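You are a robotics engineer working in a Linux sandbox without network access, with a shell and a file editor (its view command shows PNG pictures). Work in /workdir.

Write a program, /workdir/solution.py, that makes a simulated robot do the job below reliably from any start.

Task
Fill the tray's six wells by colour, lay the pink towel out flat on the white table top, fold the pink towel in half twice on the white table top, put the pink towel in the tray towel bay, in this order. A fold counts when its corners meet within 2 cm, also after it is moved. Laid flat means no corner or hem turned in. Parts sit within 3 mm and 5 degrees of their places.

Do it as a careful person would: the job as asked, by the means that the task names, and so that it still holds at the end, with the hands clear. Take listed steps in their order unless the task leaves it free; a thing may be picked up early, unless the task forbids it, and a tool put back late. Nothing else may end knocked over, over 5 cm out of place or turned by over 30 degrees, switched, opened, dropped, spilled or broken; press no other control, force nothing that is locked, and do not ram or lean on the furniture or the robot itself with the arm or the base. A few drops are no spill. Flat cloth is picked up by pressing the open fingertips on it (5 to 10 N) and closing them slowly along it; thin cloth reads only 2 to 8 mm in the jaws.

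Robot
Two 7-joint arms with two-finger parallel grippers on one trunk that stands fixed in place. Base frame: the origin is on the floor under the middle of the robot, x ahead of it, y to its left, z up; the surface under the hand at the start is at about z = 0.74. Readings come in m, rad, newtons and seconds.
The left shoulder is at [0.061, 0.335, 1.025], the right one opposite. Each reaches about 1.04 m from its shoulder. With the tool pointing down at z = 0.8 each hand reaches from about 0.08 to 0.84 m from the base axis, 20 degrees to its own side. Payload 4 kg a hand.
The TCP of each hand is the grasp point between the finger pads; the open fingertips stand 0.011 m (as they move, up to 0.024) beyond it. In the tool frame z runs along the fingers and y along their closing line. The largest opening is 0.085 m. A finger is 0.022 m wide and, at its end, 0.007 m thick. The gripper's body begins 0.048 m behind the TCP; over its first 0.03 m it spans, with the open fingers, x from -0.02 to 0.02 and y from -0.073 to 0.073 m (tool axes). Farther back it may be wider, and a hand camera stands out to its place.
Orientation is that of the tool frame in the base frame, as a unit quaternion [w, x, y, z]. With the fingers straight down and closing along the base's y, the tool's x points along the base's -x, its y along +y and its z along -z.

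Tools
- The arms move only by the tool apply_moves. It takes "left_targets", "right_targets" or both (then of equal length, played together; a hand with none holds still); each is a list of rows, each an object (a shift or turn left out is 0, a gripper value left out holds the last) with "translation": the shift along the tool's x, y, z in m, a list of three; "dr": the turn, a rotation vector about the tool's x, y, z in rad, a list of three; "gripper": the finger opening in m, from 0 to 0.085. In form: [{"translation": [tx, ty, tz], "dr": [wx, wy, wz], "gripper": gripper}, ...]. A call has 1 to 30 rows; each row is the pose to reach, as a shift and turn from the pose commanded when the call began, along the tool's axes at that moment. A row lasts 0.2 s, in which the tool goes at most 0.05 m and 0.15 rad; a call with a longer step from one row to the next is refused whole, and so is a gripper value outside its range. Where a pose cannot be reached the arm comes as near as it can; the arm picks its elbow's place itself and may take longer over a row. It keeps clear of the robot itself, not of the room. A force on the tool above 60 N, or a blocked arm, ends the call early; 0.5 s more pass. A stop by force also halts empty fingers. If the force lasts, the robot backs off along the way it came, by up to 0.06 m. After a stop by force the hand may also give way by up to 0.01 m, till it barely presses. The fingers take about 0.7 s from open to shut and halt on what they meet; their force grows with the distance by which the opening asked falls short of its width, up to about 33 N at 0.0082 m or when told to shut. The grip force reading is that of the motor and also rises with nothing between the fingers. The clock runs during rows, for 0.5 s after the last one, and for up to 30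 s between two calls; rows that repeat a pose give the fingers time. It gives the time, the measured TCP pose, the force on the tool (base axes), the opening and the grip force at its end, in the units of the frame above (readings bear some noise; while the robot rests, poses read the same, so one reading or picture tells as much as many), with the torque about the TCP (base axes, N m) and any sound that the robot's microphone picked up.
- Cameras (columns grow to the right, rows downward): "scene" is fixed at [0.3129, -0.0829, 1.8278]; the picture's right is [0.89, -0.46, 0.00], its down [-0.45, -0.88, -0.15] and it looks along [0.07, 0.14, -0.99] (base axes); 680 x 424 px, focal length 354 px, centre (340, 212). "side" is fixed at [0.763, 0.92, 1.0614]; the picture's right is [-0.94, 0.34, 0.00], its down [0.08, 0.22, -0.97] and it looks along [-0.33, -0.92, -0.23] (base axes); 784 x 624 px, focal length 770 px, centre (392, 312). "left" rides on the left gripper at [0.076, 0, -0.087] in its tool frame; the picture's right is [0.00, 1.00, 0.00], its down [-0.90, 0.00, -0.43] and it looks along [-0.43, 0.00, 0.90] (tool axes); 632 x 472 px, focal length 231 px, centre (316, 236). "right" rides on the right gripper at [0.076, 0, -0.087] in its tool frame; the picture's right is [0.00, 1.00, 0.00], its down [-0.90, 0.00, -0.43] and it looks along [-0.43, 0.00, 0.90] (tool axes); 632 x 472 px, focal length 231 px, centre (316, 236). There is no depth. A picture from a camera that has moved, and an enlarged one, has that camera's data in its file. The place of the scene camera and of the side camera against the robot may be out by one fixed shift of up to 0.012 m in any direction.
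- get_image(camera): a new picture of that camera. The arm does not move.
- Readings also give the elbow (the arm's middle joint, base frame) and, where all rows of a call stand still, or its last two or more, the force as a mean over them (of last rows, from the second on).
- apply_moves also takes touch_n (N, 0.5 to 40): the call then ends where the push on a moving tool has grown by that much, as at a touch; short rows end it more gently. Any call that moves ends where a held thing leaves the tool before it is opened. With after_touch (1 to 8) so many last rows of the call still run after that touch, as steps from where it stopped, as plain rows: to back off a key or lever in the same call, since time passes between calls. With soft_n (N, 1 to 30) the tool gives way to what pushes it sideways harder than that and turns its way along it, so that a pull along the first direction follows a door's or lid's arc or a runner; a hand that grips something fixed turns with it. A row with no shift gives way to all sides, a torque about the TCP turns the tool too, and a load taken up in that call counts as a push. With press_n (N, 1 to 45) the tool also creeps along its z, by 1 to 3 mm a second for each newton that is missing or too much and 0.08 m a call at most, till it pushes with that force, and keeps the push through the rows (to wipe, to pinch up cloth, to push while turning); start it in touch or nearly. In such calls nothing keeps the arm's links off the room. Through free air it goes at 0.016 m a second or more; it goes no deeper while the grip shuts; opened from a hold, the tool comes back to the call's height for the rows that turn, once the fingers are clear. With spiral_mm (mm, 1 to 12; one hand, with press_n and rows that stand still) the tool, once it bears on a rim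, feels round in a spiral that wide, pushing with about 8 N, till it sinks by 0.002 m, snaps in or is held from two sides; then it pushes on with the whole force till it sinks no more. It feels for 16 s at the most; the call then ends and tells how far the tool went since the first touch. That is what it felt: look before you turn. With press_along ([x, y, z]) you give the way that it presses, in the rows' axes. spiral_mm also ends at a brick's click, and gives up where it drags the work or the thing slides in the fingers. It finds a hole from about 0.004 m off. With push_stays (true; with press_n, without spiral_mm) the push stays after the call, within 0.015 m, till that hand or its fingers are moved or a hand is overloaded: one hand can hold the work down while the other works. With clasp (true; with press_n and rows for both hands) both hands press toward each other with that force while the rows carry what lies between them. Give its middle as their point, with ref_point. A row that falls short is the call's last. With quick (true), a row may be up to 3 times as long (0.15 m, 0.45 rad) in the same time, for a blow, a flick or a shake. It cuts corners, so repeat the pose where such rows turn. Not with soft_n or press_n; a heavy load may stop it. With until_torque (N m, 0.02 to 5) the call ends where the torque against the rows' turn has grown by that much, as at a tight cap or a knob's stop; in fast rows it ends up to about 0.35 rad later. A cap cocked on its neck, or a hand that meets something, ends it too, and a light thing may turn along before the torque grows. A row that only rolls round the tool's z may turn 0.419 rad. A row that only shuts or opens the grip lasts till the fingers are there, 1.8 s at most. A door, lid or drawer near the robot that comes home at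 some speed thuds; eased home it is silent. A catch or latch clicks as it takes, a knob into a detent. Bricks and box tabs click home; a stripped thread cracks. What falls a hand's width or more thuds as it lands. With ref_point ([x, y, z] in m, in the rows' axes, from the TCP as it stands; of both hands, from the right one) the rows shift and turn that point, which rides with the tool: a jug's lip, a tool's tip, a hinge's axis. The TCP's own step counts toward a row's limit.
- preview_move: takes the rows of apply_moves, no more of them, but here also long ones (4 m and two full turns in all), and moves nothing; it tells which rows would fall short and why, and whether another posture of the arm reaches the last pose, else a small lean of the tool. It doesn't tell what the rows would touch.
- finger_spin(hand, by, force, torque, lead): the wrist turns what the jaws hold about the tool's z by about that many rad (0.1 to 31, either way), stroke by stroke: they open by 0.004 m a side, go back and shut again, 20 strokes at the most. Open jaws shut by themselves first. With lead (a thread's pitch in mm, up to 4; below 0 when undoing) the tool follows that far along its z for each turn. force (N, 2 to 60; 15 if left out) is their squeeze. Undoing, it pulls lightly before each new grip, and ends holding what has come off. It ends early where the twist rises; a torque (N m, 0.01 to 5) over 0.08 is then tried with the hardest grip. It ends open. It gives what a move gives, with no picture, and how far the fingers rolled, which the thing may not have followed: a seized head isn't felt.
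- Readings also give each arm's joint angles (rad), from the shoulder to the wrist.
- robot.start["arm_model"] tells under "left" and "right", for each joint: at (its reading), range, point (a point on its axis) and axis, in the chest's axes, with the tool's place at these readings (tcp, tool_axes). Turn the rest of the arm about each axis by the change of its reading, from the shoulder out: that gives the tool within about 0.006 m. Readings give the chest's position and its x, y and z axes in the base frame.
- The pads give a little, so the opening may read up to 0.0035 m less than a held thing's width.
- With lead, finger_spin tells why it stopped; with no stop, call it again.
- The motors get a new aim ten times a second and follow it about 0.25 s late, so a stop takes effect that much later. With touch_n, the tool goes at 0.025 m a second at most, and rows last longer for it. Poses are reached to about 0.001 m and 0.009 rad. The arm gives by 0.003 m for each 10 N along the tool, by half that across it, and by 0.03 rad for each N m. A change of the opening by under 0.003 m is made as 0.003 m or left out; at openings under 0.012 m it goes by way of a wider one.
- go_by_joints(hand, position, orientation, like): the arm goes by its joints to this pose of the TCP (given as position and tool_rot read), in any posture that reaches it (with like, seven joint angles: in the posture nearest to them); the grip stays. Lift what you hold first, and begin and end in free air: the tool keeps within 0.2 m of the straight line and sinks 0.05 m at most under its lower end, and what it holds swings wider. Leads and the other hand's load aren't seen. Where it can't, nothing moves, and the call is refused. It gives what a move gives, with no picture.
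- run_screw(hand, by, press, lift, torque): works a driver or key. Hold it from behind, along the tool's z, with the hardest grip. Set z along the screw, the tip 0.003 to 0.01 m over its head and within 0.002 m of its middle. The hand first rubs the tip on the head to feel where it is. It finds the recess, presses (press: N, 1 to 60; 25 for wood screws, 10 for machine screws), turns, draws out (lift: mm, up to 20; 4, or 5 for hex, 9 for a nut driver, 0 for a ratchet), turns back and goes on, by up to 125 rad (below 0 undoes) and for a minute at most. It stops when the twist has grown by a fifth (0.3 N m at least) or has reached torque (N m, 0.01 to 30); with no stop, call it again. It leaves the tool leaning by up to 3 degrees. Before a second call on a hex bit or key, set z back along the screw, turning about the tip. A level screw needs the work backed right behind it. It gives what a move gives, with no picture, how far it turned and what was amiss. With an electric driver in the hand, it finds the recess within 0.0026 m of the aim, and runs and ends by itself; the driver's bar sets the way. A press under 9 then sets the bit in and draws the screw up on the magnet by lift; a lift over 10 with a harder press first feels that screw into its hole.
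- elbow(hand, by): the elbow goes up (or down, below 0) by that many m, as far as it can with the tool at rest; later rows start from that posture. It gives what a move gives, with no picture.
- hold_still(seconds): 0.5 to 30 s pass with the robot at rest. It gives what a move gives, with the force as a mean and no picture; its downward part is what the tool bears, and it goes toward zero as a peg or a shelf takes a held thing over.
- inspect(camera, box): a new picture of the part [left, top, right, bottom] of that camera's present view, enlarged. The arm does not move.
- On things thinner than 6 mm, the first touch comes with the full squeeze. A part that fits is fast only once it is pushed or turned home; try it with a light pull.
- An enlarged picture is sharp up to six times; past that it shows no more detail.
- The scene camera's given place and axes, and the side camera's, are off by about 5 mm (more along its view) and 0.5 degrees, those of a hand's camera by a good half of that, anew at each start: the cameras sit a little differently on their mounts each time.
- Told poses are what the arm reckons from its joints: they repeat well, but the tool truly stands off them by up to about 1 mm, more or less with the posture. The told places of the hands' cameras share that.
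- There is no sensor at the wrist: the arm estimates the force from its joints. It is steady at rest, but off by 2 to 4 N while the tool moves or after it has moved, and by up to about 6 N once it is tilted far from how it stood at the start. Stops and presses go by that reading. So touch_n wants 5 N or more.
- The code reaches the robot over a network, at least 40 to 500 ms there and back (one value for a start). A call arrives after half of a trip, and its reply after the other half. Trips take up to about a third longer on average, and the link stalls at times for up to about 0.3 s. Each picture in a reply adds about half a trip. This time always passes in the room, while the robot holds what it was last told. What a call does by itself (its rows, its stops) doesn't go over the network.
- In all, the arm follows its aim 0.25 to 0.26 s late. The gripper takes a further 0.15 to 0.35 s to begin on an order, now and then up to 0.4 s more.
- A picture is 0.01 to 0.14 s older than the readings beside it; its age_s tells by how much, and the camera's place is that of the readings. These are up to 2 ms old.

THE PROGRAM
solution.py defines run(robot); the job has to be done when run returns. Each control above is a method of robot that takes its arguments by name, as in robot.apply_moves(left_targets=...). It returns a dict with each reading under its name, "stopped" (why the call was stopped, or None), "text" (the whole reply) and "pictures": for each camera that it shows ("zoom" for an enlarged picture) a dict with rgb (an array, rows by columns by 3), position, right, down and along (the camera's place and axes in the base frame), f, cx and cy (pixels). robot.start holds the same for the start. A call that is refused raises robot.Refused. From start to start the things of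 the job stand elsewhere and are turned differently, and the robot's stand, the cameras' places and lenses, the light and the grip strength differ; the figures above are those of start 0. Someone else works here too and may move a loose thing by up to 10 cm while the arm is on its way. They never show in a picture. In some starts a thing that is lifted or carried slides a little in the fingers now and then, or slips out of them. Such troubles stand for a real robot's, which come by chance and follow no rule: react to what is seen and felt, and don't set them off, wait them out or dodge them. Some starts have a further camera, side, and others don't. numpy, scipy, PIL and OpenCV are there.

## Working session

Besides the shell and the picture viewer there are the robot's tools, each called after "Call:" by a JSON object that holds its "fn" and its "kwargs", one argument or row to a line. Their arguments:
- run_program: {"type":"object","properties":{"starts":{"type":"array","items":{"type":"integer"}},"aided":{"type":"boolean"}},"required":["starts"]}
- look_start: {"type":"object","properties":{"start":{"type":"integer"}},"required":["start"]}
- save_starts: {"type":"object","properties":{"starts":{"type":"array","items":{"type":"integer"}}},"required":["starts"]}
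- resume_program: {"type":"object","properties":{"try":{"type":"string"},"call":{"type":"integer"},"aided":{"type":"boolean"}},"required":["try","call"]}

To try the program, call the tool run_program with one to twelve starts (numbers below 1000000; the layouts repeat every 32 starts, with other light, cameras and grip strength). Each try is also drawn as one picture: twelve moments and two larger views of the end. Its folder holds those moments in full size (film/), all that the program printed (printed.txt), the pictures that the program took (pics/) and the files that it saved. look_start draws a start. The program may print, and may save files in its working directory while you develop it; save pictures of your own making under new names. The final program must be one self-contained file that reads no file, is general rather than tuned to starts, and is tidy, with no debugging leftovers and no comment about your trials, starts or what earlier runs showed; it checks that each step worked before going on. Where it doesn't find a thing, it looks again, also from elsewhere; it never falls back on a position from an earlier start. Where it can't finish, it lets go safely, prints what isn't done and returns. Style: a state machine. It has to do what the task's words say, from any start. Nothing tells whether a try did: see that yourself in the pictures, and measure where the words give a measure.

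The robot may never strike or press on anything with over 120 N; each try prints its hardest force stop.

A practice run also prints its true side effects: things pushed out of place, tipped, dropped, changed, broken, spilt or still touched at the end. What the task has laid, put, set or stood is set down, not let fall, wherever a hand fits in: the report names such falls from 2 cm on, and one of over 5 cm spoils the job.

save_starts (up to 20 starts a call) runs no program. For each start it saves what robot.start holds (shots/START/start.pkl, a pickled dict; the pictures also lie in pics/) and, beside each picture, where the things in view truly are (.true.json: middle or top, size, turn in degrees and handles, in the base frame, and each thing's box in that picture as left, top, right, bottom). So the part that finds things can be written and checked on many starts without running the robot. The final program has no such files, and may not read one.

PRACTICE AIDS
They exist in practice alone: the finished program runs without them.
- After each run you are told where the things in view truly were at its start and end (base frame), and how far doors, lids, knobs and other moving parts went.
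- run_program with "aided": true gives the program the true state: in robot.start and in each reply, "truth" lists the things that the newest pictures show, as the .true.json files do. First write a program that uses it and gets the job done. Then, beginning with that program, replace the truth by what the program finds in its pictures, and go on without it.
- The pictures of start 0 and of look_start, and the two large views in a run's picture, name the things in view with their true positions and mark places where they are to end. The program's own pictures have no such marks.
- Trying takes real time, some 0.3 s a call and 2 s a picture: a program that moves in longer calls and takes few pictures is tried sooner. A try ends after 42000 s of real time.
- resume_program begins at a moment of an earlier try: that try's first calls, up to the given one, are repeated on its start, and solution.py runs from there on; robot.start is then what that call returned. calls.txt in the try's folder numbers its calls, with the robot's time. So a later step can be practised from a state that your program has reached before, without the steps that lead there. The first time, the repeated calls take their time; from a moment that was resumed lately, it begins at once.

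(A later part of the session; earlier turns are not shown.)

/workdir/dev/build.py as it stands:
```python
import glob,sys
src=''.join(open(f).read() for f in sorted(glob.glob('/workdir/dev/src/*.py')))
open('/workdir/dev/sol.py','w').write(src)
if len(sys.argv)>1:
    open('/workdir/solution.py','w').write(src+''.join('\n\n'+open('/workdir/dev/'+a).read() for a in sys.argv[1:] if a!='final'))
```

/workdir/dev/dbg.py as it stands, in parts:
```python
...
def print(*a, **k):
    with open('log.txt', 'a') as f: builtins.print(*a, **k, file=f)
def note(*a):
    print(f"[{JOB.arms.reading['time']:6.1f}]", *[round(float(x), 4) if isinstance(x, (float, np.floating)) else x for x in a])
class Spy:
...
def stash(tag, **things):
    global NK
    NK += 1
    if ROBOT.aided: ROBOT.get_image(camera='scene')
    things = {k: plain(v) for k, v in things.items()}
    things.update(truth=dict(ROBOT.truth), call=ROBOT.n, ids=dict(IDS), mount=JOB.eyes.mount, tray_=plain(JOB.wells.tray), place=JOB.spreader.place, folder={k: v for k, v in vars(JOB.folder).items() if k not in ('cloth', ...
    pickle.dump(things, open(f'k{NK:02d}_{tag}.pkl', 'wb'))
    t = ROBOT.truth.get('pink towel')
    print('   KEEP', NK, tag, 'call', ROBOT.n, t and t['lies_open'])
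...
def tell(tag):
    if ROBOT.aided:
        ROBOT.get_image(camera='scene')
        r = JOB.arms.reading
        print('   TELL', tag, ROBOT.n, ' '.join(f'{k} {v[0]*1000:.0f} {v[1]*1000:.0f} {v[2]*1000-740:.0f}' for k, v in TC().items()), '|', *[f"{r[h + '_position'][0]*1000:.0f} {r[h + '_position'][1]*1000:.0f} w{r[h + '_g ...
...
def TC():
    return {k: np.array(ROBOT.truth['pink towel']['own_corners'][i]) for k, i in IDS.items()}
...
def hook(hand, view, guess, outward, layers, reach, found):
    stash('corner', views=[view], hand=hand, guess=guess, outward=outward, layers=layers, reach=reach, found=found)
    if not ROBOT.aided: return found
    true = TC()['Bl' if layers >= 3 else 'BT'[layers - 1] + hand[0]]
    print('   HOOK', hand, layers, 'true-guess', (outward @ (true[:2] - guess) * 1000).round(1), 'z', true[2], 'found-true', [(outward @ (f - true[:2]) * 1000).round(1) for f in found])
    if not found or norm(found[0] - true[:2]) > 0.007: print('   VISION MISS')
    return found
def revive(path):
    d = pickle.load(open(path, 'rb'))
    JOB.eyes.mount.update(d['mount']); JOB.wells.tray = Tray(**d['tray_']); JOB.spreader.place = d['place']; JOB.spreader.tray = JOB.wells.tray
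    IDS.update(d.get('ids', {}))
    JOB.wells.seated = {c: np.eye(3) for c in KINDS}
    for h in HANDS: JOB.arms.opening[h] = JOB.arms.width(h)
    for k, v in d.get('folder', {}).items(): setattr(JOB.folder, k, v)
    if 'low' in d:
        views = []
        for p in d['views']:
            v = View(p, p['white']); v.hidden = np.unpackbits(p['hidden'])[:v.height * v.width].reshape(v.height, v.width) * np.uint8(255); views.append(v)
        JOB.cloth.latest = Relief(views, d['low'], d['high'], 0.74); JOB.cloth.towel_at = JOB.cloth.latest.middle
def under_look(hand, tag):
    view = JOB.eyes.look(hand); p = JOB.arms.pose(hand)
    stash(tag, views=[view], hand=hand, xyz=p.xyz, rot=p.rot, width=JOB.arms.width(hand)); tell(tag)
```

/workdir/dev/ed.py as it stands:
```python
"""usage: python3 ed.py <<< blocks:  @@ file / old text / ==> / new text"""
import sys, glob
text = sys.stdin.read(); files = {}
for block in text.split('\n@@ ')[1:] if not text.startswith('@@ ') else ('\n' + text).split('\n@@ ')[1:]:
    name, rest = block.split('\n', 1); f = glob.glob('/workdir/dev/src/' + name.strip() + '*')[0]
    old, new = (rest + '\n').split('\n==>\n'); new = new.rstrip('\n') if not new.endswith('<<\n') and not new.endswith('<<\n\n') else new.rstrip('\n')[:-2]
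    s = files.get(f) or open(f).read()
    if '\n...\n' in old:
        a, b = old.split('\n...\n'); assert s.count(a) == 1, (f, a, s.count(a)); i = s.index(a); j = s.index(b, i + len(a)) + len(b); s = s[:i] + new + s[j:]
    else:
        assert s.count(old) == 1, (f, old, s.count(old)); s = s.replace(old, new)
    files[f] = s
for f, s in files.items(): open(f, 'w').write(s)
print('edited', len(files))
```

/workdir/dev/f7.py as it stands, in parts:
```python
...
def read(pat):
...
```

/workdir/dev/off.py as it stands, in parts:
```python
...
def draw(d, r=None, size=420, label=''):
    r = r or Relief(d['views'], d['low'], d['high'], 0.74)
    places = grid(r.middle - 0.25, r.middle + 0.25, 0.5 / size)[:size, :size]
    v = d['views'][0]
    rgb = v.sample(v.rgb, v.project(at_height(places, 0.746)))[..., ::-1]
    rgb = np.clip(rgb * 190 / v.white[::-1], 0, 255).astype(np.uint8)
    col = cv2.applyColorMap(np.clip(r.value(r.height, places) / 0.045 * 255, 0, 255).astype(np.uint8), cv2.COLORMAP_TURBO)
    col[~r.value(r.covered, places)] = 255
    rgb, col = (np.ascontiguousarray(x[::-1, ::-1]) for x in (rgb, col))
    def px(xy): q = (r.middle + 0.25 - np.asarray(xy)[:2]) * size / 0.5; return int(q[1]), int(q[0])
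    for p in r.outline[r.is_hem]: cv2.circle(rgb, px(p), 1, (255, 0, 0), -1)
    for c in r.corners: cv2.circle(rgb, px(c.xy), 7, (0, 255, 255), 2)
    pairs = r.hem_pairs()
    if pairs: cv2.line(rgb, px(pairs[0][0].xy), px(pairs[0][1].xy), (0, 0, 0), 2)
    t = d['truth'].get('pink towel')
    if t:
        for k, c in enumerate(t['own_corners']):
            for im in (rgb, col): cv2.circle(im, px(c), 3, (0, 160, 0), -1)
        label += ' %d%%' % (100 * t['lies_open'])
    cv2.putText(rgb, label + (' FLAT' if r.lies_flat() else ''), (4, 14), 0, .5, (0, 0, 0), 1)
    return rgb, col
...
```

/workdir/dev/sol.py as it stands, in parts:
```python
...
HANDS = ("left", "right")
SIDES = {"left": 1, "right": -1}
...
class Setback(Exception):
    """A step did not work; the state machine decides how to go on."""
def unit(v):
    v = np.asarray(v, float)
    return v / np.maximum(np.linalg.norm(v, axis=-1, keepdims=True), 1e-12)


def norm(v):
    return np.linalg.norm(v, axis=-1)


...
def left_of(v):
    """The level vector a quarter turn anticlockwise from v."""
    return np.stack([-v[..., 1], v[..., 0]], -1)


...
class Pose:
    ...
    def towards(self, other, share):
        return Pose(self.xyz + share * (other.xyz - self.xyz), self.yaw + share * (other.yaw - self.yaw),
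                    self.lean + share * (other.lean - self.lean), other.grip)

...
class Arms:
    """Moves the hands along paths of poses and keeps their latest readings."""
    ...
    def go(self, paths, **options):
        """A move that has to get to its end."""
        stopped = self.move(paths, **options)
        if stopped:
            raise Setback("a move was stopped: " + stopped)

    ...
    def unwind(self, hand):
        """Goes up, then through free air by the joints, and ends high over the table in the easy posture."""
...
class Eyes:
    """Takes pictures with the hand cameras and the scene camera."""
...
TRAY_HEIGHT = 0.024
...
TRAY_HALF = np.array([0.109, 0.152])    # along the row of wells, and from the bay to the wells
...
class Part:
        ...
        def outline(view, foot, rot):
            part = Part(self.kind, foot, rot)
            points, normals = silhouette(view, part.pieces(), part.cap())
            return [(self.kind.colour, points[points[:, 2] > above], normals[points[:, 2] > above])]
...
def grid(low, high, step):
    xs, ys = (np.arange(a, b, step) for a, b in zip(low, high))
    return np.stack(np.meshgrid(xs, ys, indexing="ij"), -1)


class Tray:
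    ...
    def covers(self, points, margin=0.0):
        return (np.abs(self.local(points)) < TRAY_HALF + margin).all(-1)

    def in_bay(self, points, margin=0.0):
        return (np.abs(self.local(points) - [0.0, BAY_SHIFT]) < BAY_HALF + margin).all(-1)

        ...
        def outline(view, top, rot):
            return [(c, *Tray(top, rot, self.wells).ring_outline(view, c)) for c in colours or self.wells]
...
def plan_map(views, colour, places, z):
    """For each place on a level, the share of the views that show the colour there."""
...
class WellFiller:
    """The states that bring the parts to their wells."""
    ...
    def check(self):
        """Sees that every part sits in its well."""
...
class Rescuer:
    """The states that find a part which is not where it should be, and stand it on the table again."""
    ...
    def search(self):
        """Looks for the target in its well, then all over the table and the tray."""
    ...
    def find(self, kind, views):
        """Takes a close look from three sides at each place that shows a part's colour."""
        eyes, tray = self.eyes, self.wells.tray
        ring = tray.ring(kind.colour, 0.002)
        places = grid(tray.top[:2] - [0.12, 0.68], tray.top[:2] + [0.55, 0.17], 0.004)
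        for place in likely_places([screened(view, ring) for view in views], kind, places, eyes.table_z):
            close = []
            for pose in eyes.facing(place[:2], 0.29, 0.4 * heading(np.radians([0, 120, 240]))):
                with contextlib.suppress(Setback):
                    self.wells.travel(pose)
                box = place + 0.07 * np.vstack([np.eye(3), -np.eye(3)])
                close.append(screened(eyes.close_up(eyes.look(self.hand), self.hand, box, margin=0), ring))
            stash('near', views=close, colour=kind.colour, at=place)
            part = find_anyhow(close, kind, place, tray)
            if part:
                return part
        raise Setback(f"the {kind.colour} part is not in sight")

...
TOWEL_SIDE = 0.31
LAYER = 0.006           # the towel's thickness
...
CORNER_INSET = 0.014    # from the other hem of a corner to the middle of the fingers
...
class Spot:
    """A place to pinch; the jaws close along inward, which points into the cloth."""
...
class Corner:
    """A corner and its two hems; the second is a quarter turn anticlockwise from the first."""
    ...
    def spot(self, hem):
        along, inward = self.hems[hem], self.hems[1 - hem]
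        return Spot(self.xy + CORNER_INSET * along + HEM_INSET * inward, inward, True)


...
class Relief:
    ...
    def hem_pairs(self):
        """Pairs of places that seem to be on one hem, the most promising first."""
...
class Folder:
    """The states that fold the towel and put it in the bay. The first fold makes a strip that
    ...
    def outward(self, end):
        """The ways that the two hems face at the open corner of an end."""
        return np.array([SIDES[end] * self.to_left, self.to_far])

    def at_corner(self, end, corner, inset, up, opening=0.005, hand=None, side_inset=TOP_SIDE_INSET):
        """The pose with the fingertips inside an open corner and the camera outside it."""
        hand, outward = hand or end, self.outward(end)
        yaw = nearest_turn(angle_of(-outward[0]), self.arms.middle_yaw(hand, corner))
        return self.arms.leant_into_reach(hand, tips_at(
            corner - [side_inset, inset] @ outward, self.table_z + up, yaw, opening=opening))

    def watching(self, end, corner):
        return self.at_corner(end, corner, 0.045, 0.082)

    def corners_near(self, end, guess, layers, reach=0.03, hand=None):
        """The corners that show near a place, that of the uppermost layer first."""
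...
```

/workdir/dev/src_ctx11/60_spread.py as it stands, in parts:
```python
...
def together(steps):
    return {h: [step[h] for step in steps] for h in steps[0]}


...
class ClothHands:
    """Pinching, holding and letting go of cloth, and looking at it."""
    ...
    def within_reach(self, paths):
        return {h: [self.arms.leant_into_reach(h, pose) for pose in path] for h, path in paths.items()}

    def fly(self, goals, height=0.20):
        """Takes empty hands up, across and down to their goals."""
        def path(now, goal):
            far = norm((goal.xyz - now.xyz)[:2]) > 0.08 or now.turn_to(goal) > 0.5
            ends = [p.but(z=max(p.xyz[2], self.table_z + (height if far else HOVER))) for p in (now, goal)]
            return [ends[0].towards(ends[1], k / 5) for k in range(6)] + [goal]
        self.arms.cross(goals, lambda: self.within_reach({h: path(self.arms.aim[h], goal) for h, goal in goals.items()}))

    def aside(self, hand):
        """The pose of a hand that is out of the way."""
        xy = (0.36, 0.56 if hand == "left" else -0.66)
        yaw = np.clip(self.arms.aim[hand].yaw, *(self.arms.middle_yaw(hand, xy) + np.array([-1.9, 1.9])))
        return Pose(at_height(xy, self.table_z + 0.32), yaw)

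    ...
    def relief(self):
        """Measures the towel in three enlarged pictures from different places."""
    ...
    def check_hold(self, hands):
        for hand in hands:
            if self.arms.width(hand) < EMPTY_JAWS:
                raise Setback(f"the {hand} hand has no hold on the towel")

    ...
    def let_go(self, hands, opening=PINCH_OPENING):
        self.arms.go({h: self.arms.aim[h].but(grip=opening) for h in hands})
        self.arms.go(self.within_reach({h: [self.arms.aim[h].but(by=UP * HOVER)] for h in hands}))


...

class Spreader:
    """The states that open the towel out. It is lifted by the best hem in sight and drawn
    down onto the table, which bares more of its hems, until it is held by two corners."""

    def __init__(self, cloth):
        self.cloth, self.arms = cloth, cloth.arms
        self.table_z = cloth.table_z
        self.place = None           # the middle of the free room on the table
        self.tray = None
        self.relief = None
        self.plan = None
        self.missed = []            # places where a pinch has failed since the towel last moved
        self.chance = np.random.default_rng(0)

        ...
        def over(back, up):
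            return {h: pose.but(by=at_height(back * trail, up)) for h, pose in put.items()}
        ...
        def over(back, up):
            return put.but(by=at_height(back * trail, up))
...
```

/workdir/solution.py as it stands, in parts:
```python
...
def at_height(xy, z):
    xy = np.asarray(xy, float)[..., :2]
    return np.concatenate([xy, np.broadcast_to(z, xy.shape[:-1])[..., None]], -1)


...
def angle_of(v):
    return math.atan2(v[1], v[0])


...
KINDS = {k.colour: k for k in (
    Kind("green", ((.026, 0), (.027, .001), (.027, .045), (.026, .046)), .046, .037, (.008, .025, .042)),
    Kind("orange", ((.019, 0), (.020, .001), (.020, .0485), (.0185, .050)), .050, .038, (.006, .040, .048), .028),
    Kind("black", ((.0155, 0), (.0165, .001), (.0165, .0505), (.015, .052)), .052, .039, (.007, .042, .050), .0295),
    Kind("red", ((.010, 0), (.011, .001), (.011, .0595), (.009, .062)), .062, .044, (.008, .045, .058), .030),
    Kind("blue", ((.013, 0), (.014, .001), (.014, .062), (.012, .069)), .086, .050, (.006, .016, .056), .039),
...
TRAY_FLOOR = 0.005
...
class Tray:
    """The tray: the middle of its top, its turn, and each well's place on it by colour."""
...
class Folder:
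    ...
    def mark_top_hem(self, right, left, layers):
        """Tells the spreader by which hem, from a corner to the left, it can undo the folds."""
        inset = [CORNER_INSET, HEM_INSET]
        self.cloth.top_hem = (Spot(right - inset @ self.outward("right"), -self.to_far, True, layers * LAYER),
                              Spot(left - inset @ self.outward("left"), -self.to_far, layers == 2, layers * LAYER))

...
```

```bash
cd /workdir/dev; python3 ed.py <<'EOF'
@@ 10
joints[1] < 0.1
==>
joints[1] < -0.1
@@ 50
    def oblong(self):
==>
    def whole_hems(self):
        """For a towel that is almost flat: a pair of places on each side of its outline."""
        corners = self.oblong()[0]
        pairs = []
        for a, b in zip(corners, np.roll(corners, -1, 0)):
            along = unit(b - a)
            pairs.append((Corner(a, np.array([along, left_of(along)])).spot(0),
                          Corner(b, np.array([left_of(along), -along])).spot(1)))
        return pairs

    def oblong(self):
@@ 50
    def lies_flat(self):
==>
    def lies_flat(self, slack):
@@ 50
        return (np.abs(sides - TOWEL_SIDE).max() < 0.02 and bulge < 0.011 and dent < 0.012
==>
        return (np.abs(sides - TOWEL_SIDE).max() < 0.02 + slack and bulge < 0.011 + slack and dent < 0.012 + slack
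@@ 60
FORWARD = np.array([1.0, 0.0])
==>
FORWARD = np.array([1.0, 0.0])
ALMOST_FLAT = 0.094                         # the least area that such a towel covers
TAUT_HEM = 0.272                            # between two hands that hold it by its corners
@@ 60
itertools.product((0, 0.17, -0.17, 0.35, -0.35, 0.5, -0.5), (0, 0.12, -0.12, 0.24)):
==>
itertools.product((0, 0.17, -0.17, 0.35, -0.35, 0.5, -0.5), (0, 0.12, 0.24)):
@@ 60
        self.missed = []            # places where a pinch has failed since the towel last moved
==>
        self.missed = []            # places where a pinch has failed since the towel last moved
        self.wood = None            # places round the towel at which wooden things stand
        self.almost_flat = 0        # how many times in a row it has been seen like that
@@ 60
        if in_place and relief.lies_flat():
...
        if self.cloth.top_hem:
==>
        self.almost_flat = self.almost_flat + 1 if relief.area > ALMOST_FLAT else 0
        if in_place and relief.lies_flat(slack=0.005 * (self.almost_flat > 6)):
            self.almost_flat = 0
            return "first fold"
        if self.tray.in_bay(relief.middle):
            return "take out"
        places = grid(relief.middle - 0.3, relief.middle + 0.3, 0.006).reshape(-1, 2)
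        self.wood = places[plan_map(relief.views, "wood", places, self.table_z + TRAY_HEIGHT) > 0.7]
        pairs = [pair for pair in relief.hem_pairs() if all(map(self.usable, pair))][:40:3]
        if self.almost_flat > 2:    # a stubborn corner has to be in a hand, so the hems take turns
            hems = relief.whole_hems()
            pairs = [pair for pair in (2 * hems)[self.almost_flat % 4:][:4] if all(map(self.usable, pair))] + pairs
        if self.cloth.top_hem:
@@ 60
        return all(norm(spot.xy - xy) > 0.03 for xy in self.missed) and not self.tray.covers(spot.xy, 0.04)
==>
        return (all(norm(spot.xy - xy) > 0.03 for xy in self.missed) and not self.tray.covers(spot.xy, 0.04)
                and (norm(self.wood - spot.xy) < 0.04).sum() < 3)
@@ 60
            spare = max(0.0, TOWEL_SIDE - 2 * CORNER_INSET - norm(across)) / 2
...
            for flips in
==>
            span = max(norm(across), TAUT_HEM * (a.at_corner and b.at_corner and a.height == LAYER))
            spare = max(0.0, TOWEL_SIDE - 2 * CORNER_INSET - span) / 2
            middle = middle + [0, spare * (spots["left"].at_corner - spots["right"].at_corner)]
            ends = {h: Spot(middle + [0, side * span / 2], trail) for h, side in SIDES.items()}
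            for flips in
@@ 70
STOW = ((0.092, -0.043, 0.192), (0.092, -0.043, 0.13), (0.072, -0.031, 0.096), (0.038, -0.011, 0.066),
        (0.012, 0.0, 0.044), (0.022, 0.0, 0.028), (0.038, 0.0, 0.018))
==>
STOW = ((0.092, -0.043, 0.192), (0.092, -0.043, 0.13), (0.072, -0.031, 0.096), (0.038, -0.011, 0.068),
        (0.010, 0.0, 0.050), (0.022, 0.0, 0.030), (0.038, 0.0, 0.018))
@@ 70
            seen[hand] = self.corners_near("left", corner, 2, hand=hand)[0]
==>
            seen[hand] = self.top_corner("left", corner, hand)
@@ 70
        found = hook(end, view, guess, self.outward(end), layers, reach, found)
        if not found:
            raise Setback("a corner of the towel is not where it should be")
        return found
==>
        found = hook(end, view, guess, self.outward(end), layers, reach, found)
        return found

    def top_corner(self, end, guess, hand=None):
        """The corner of the strip's upper layer. One that is known to be the lower layer's is the last choice."""
        found = self.corners_near(end, guess, 2, hand=hand)
        if not found:
            raise Setback("a corner of the towel is not where it should be")
        return min(found, key=lambda xy: self.under is not None and norm(xy - self.under[end]) < 0.004)
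@@ 70
        self.over = {h: self.corners_near(h, self.over[h], 2)[0] for h in HANDS}
==>
        self.over = {h: self.top_corner(h, self.over[h]) for h in HANDS}
@@ 70
        arms.go({h: [self.at_corner(h, self.over[h], self.inset[h] + 0.005, 0.04), self.watching(h, self.over[h])]
...
        span = norm(self.over["left"] - self.over["right"])
==>
        low, half_way = ({h: self.at_corner(h, self.over[h], self.inset[h] + 0.005, up) for h in HANDS} for up in (0.018, 0.04))
        arms.go({h: [half_way[h], self.watching(h, self.over[h])] for h in HANDS}, speed=0.15, rest=1)
        cloth.check_hold(HANDS)
        bared = {h: self.corners_near(h, self.over[h] + 0.005 * self.to_far, 1) for h in HANDS}
        if not all(bared.values()):     # a hand has lifted both layers
            self.inset = {h: self.inset[h] - 0.004 * (not bared[h]) for h in HANDS}
            arms.go(together([half_way, low]), speed=0.1)
            cloth.let_go(HANDS, 0.05)
            return "compare corners"
        under = {h: bared[h][0] for h in HANDS}
        span = norm(self.over["left"] - self.over["right"])
@@ 70
        return np.array(self.corners_near("right", guess, 3 + floor / LAYER, 0.035, hand))
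==>
        found = self.corners_near("right", guess, 3 + floor / LAYER, 0.035, hand)
        if not found:
            raise Setback("the packet has no corner where it should")
        return np.array(found)
@@ 70
        return "stow"

    def stow(self, tray):
==>
        return "sight tray"

    def stow(self, tray):
@@ 70
        arms.go(cloth.within_reach({hand: lift[:1]}), speed=0.18, rest=2)
        under_look(hand, 'lift1')
        arms.go(cloth.within_reach({hand: lift[1:] + [lift[-1].towards(lay[0], k / 4) for k in range(1, 5)]}), speed=0.18, rest=2)
        cloth.check_hold([hand])
        under_look(hand, 'carried')
==>
        arms.go(cloth.within_reach({hand: lift + [lift[-1].towards(lay[0], k / 4) for k in range(1, 5)]}), speed=0.18, rest=2)
        cloth.check_hold([hand])
        tell('carried')
@@ 70
            raise Setback("the towel's corners no longer meet")
        return "done"
==>
            raise Setback("the towel's corners no longer meet")
        return "check all"
EOF
cat > src/90_job.py <<'EOF'


# ------------------------------------------------------------------ the state machine

STEPS = ("filling the wells", "laying the towel flat", "folding the towel", "putting the towel in the bay")
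PATIENCE = 10           # setbacks in a row in one state
TIME_LIMIT = 7500.0


class Job:
    def __init__(self, robot):
        self.arms = Arms(robot)
        self.eyes = Eyes(robot, self.arms)
        self.wells = wells = WellFiller(self.arms, self.eyes)
        self.rescuer = rescuer = Rescuer(wells)
        self.cloth = ClothHands(self.arms, self.eyes)
        self.spreader = spreader = Spreader(self.cloth, wells)
        self.folder = folder = Folder(self.cloth, wells)
        # Each state: the step that it serves, what it does, and the state that follows a setback.
        # What it does returns the next state.
        self.states = {
            "prepare": (0, self.prepare, "prepare"),
            "locate tray": (0, wells.locate_tray, "locate tray"),
            "survey": (0, wells.survey, "survey"),
            "choose": (0, wells.choose, "search"),
            "approach": (0, wells.approach, "search"),
            "grasp": (0, wells.grasp, "set down"),
            "carry": (0, wells.carry, "set down"),
            "insert": (0, wells.insert, "set down"),
            "release": (0, wells.release, "search"),
            "check wells": (0, wells.check, "search"),
            "search": (0, rescuer.search, "search"),
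            "pick up": (0, rescuer.pick_up, "set down"),
            "set down": (0, rescuer.set_down, "set down"),
            "find room": (1, spreader.find_room, "find room"),
            "look at towel": (1, spreader.look, "look at towel"),
            "spread by one": (1, spreader.by_one, "put down"),
            "spread by two": (1, spreader.by_two, "put down"),
            "take out": (1, spreader.take_out, "put down"),
            "put down": (1, spreader.put_down, "look at towel"),
            "first fold": (2, folder.first_fold, "put down"),
            "check first fold": (2, folder.check_first, "look at towel"),
            "compare corners": (2, folder.compare_corners, "look at towel"),
            "match corners": (2, folder.match_corners, "put down"),
            "second fold": (2, folder.second_fold, "put down"),
            "stroke": (2, folder.stroke, "check second fold"),
            "check second fold": (2, folder.check_second, "look at towel"),
            "stow": (3, folder.stow, "put down"),
            "check bay": (3, folder.check_bay, "find room"),
            "check all": (3, self.check_all, "search"),
        }

    def prepare(self):
        """Brings both arms into their easy posture, the right one out of the way."""
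        for hand in HANDS[::-1]:
            self.arms.unwind(hand)
        return "locate tray"

    def check_all(self):
        """Sees that the parts are still in their wells."""
        self.cloth.fly({"right": self.cloth.aside("right")})
        self.wells.check()
        return "done"

    def withdraw(self):
        """Sets down whatever is still held, and takes the hands out of the way."""
        for action in (self.rescuer.set_down if self.wells.held else self.spreader.put_down,
                       lambda: self.cloth.fly({"right": self.cloth.aside("right")}),
                       lambda: self.cloth.fly({"left": self.cloth.aside("left")})):
            with contextlib.suppress(Setback):
                action()

    def run(self, state="prepare"):
        setbacks = dict.fromkeys(self.states, 0)
        while state != "done":
            step, action, after_setback = self.states[state]
            if setbacks[state] >= PATIENCE or self.arms.reading["time"] > TIME_LIMIT:
                print("Not done:", ", ".join(STEPS[step:]))
                break
            note('==', state, self.wells.target)
            try:
                following = action()
                setbacks[state] = 0
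            except Setback as setback:
                print(f"{state}: {setback}")
                setbacks[state] += 1
                following = after_setback
            state = following
        self.withdraw()


def run(robot):
    Job(robot).run()
EOF
python3 ed.py <<'EOF'
@@ 00
(see Job.STATES)
==>
(see Job)
@@ 60
        self.towel_at = None
==>
        self.place = None           # the middle of the free room on the table
        self.towel_at = None
@@ 60
    def __init__(self, cloth):
        self.cloth, self.arms = cloth, cloth.arms
        self.table_z = cloth.table_z
        self.place = None           # the middle of the free room on the table
        self.tray = None
==>
    def __init__(self, cloth, wells):
        self.cloth, self.arms, self.wells = cloth, cloth.arms, wells
        self.table_z = cloth.table_z
@@ 60
    def find_room(self, tray):
        self.tray = tray
        self.place = np.array([BEST_WORK_PLACE[0], min(-0.03, tray.top[1] - 0.152 - 0.045 - TOWEL_SIDE / 2)])
==>
    def find_room(self):
        """Chooses where the towel is to lie: within both hands' reach, and clear of the tray."""
        beside_tray = self.wells.tray.top[1] - TRAY_HALF[1] - 0.045 - TOWEL_SIDE / 2
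        self.cloth.place = np.minimum(BEST_WORK_PLACE, [math.inf, beside_tray])
@@ 60
BEST_WORK_PLACE = np.array([0.49, 0.0])     # where
==>
BEST_WORK_PLACE = np.array([0.49, -0.03])   # where
@@ 70
    def __init__(self, cloth):
        self.cloth, self.arms, self.eyes = cloth, cloth.arms, cloth.eyes
==>
    def __init__(self, cloth, wells):
        self.cloth, self.arms, self.eyes, self.wells = cloth, cloth.arms, cloth.eyes, wells
@@ 70
    def first_fold(self, place):
==>
    def first_fold(self):
@@ 70
        cloth, arms = self.cloth, self.arms
        corners = cloth.latest.oblong()[0]
==>
        cloth, arms, place = self.cloth, self.arms, self.cloth.place
        corners = cloth.latest.oblong()[0]
@@ 70
        return "sight tray"

    def stow(self, tray):
        """One hand takes all four layers next to the corners and draws the packet down into the bay."""
        cloth, arms = self.cloth, self.arms
==>
        return "stow"

    def sight_tray(self):
        self.cloth.fly({"right": self.cloth.aside("right")})
        self.wells.sight_tray()
        return self.wells.tray

    def stow(self):
        """One hand takes all four layers next to the corners and draws the packet down into the bay."""
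        cloth, arms, tray = self.cloth, self.arms, self.sight_tray()
@@ 70
    def check_bay(self, tray):
        """Sees that the packet lies inside the bay, and that its corners still meet."""
==>
    def check_bay(self):
        """Sees that the packet lies inside the bay, and that its corners still meet."""
        tray = self.sight_tray()
EOF
python3 - <<'EOF'
import re
p='/workdir/dev/src/60_spread.py'; s=open(p).read()
i=s.index('class Spreader'); a,b=s[:i],s[i:]
b=b.replace('self.place','self.cloth.place').replace('self.tray','self.wells.tray')
# inside methods that bind cloth, use the short name
parts=re.split(r'(?=\n    def )',b)
parts=[x.replace('self.cloth.place','cloth.place') if re.search(r'\n        [a-z, ]*cloth[a-z, ]* = ',x) else x for x in parts]
open(p,'w').write(a+''.join(parts))
p='/workdir/dev/dbg.py'; s=open(p).read()
s=s.replace("place=JOB.spreader.place","place=JOB.cloth.place").replace("('cloth', 'arms', 'eyes')","('cloth', 'arms', 'eyes', 'wells')").replace("JOB.spreader.place = d['place']; JOB.spreader.tray = JOB.wells.tray","JOB.cloth.place = d['place']")
open(p,'w').write(s)
p='/workdir/dev/off.py'; s=open(p).read(); open(p,'w').write(s.replace('r.lies_flat()','r.lies_flat(0)'))
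EOF
grep -n "place" src/60_spread.py | cut -c1-170; python3 build.py; python3 -m pyflakes sol.py 2>&1 | grep -v "undefined name '\(note\|terr\|keep\|stash\|peek\|tell\|ident\|hook\|hook2\)'" | head
```

```text
edited 4
edited 3
17:    """The pose with the fingertips at a place."""
57:        self.place = None           # the middle of the free room on the table
83:        places = grid((0.12, -0.85), (1.1, 0.7), 0.005)
84:        patch = largest_patch(plan_map([view], "pink", places, self.table_z + 2 * LAYER) > 0.5)
85:        return (places[patch].min(0), places[patch].max(0)) if patch.sum() > 200 else None
103:        """Measures the towel in three enlarged pictures from different places."""
146:        """Maps of where a hand's camera sees cloth round a place, and of where it sees at all."""
147:        places = at_height(grid(xy - half, xy + half, CELL), self.table_z + LAYER)
148:        view = self.eyes.close_up(self.eyes.look(hand), hand, places[::10, ::10])
149:        pixels = view.project(places)
152:    def displacement(self, hand, patch, xy, reach):
153:        """How far from its place a hand's camera sees the piece of outline that a map of the cloth shows."""
158:        note('displacement', hand, offset * 1000, misses.min(), seen.mean())
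213:        self.missed = []            # places where a pinch has failed since the towel last moved
214:        self.wood = None            # places round the towel at which wooden things stand
221:        self.cloth.place = np.minimum(BEST_WORK_PLACE, [math.inf, beside_tray])
226:        in_place = norm(relief.middle - self.cloth.place) < 0.07
229:        if in_place and relief.lies_flat(slack=0.005 * (self.almost_flat > 6)):
234:        places = grid(relief.middle - 0.3, relief.middle + 0.3, 0.006).reshape(-1, 2)
235:        self.wood = places[plan_map(relief.views, "wood", places, self.table_z + TRAY_HEIGHT) > 0.7]
242:        if norm(relief.middle - self.cloth.place) < 0.2:
269:            middle = self.cloth.place - (TOWEL_SIDE / 2 - 0.02) * trail
303:        cloth.towel_at = cloth.place
332:        ends = [(cloth.place - 0.17 * trail, trail) for trail in heading(np.radians([-35, 35, 145, 215]))]
342:        lifted = [start.but(by=at_height(0.25 * up * unit(cloth.place - spot.xy) * [0, 1], up)) for up in (0.1, 0.2, 0.3, 0.42)]
349:        cloth.towel_at = cloth.place
355:        places = relief.low + CELL * np.argwhere(relief.covered)
356:        places = places[self.wells.tray.in_bay(places, -0.05)]
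357:        if not len(places):
359:        xy = places[norm(places - relief.oblong()[0][0]).argmin()]
364:        away = at_height(unit(cloth.place - xy), 0.0)
375:                shift = cloth.place - middle[:2]
378:                cloth.towel_at = cloth.place
python3.13: No module named pyflakes
```

```bash
cd /workdir/dev; python3 ed.py <<'EOF'
@@ 70
STOW = ((0.092, -0.043, 0.192), (0.092, -0.043, 0.13), (0.072, -0.031, 0.096), (0.038, -0.011, 0.068),
        (0.010, 0.0, 0.050), (0.022, 0.0, 0.030), (0.038, 0.0, 0.018))
==>
STOW = ((0.092, -0.043, 0.192, 0), (0.092, -0.043, 0.13, 0), (0.072, -0.031, 0.096, 0), (0.038, -0.011, 0.068, 0),
        (0.010, 0.0, 0.050, 0), (0.022, 0.0, 0.030, 0), (0.038, 0.0, 0.018, 0))
@@ 70
self.table_z + TRAY_FLOOR + z, yaw + turn) for a, b, z in STOW]
==>
self.table_z + TRAY_FLOOR + z, yaw + turn, lean * along) for a, b, z, lean in STOW]
EOF
cat > e54.py <<'EOF'
LIMIT = 1300
def hook2(gap): return 0.0 if gap < 0.024 else gap
def true_gap():
    ROBOT.get_image(camera='scene')
    c = np.array(ROBOT.truth['pink towel']['own_corners'])[:, :2]; return norm(c[:, None] - c).max()
def variant(where):
    global STOW, STOW_DRAW
    STOW_DRAW = RNG.choice([0.027, 0.036, 0.046]); R = RNG.choice([0.016, 0.028]); L = RNG.choice([0.0, -0.3]); e = STOW_DRAW - 0.008
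    STOW = ((e + 0.054, -0.043, 0.192, 0), (e + 0.054, -0.043, 0.13, 0), (e + 0.034, -0.031, 0.096, L / 2), (e, -0.011, 0.068, L),
            (e - R, 0.0, 0.050, L), (e - 0.57 * R, 0.0, 0.030, L), (e, 0.0, 0.018, 0))
    note('VARIANT', where, STOW_DRAW, R, L, math.degrees(angle_of(JOB.folder.to_left))); tell('before')
def from_truth():
    ROBOT.get_image(camera='scene')
    JOB.folder.stack = np.array([TC()[k][:2] for k in ('Br', 'Tr', 'Bl', 'Tl')])
def result():
    ROBOT.get_image(camera='scene'); t = ROBOT.truth['pink towel']
    note('RESULT top', t['top_z'] * 1000 - 740, 'centre', (np.array(t['centre'][:2]) - JOB.cloth.towel_at) * 1000); tell('after')
def run(robot):
    global JOB, ROBOT, RNG, CHECKED
    ROBOT = Spy(robot); CHECKED = False
    RNG = np.random.default_rng(int(robot.start['left_position'][0] * 1e5))
    JOB = Job(ROBOT); f = JOB.folder
    look = JOB.states['look at towel']
    JOB.states['look at towel'] = (1, lambda: look[1]() if JOB.arms.reading['time'] < LIMIT - 250 else 'done', look[2])
    def stow():
        variant('bay'); s = f.stow()
        if s == 'check bay': result()
        return s
    def bay():
        global CHECKED, TRAY_FLOOR
        try:
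            f.check_bay(); note('ACCEPTED', true_gap() * 1000)
        except Setback as s: note('REJECTED', s, true_gap() * 1000)
        if not CHECKED:
            CHECKED = True
            try: JOB.check_all(); note('ALL OK')
            except Setback as s: note('ALL BAD', s); JOB.wells.seated.update({c: np.eye(3) for c in KINDS if c not in JOB.wells.seated})
        if JOB.arms.reading['time'] > LIMIT: return 'done'
        if true_gap() > 0.026: return 'find room'
        from_truth(); variant('table')
        fake = Tray(at_height(JOB.cloth.place + [0.03, 0.0], 0.764), np.eye(3), {})
        f.sight_tray = lambda: fake; TRAY_FLOOR = 0.0; f.table_z += 0.005
        try: s = f.stow()
        finally: del f.sight_tray; TRAY_FLOOR = 0.005; f.table_z -= 0.005
        if s != 'check bay': return 'find room'
        result(); from_truth()
        if true_gap() > 0.026:
            f.mark_top_hem(f.stack[2], f.stack[2] + 0.14 * f.to_left, 4); return 'look at towel'
        return 'stow'
    JOB.states['stow'] = (3, stow, 'put down'); JOB.states['check bay'] = (3, bay, 'put down')
    JOB.run()
    print('calls', ROBOT.n)
EOF
python3 build.py dbg.py e54.py; cd ..; python3 -c "import solution; print('ok')"; cat > dev/undef.py <<'EOF'
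import ast,sys,builtins,symtable
src=open(sys.argv[1]).read(); top=symtable.symtable(src,'x','exec')
defined={s.get_name() for s in top.get_symbols() if s.is_assigned() or s.is_imported() or s.is_namespace()}|set(dir(builtins))
used=set()
def walk(t):
    for s in t.get_symbols():
        if s.is_global() and s.is_assigned(): defined.add(s.get_name())
    for c in t.get_children(): walk(c)
def walk2(t):
    for s in t.get_symbols():
        if s.is_referenced() and (s.is_global() or t is top):
            used.add(s.get_name())
            if s.get_name() not in defined: print('UNDEFINED',s.get_name(),t.get_name())
        if t is not top and t.get_type()=='function' and s.is_local() and not s.is_referenced() and not s.is_parameter() and s.get_name()!='_' and not any(s.get_name() in [x.get_name() for x in c.get_symbols()] for c in t.get_children()): print('unused local',s.get_name(),t.get_name())
    for c in t.get_children(): walk2(c)
walk(top); walk2(top)
print('unused globals',sorted(defined-used-set(dir(builtins))))
tree=ast.parse(src); attrs={n.attr for n in ast.walk(tree) if isinstance(n,ast.Attribute) and isinstance(n.ctx,ast.Load)}
print('unused methods',[f.name for c in tree.body if isinstance(c,ast.ClassDef) for f in c.body if isinstance(f,ast.FunctionDef) and f.name not in attrs and not f.name.startswith('__')])
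print('unread attrs',{n.attr for n in ast.walk(tree) if isinstance(n,ast.Attribute) and isinstance(n.ctx,ast.Store)}-attrs)
EOF
python3 dev/undef.py solution.py
```

```text
edited 1
ok
unused local chest __init__
unused local goal _tracks
unused local outward facing
unused local yaw facing
unused local extra facing
unused local radius cap
unused local around ring
unused local middle __init__
unused local first __init__
unused local feet survey
unused local table_z map_clutter
unused local way headroom
unused local points _heights
unused local middle turning
unused local half turning
unused local far path
unused local ends path
unused local width unpinch
unused local z by_one
unused local start by_one
unused local away take_out
unused local shift put_down
unused local span match_corners
unused local middle match_corners
unused local along match_corners
unused local up genexpr
unused local lane stroke
unused local r tell
unused globals ['USE_TRUTH', 'revive', 'run', 'time', 'under_look']
unused methods []
unread attrs {'likeness'}
```

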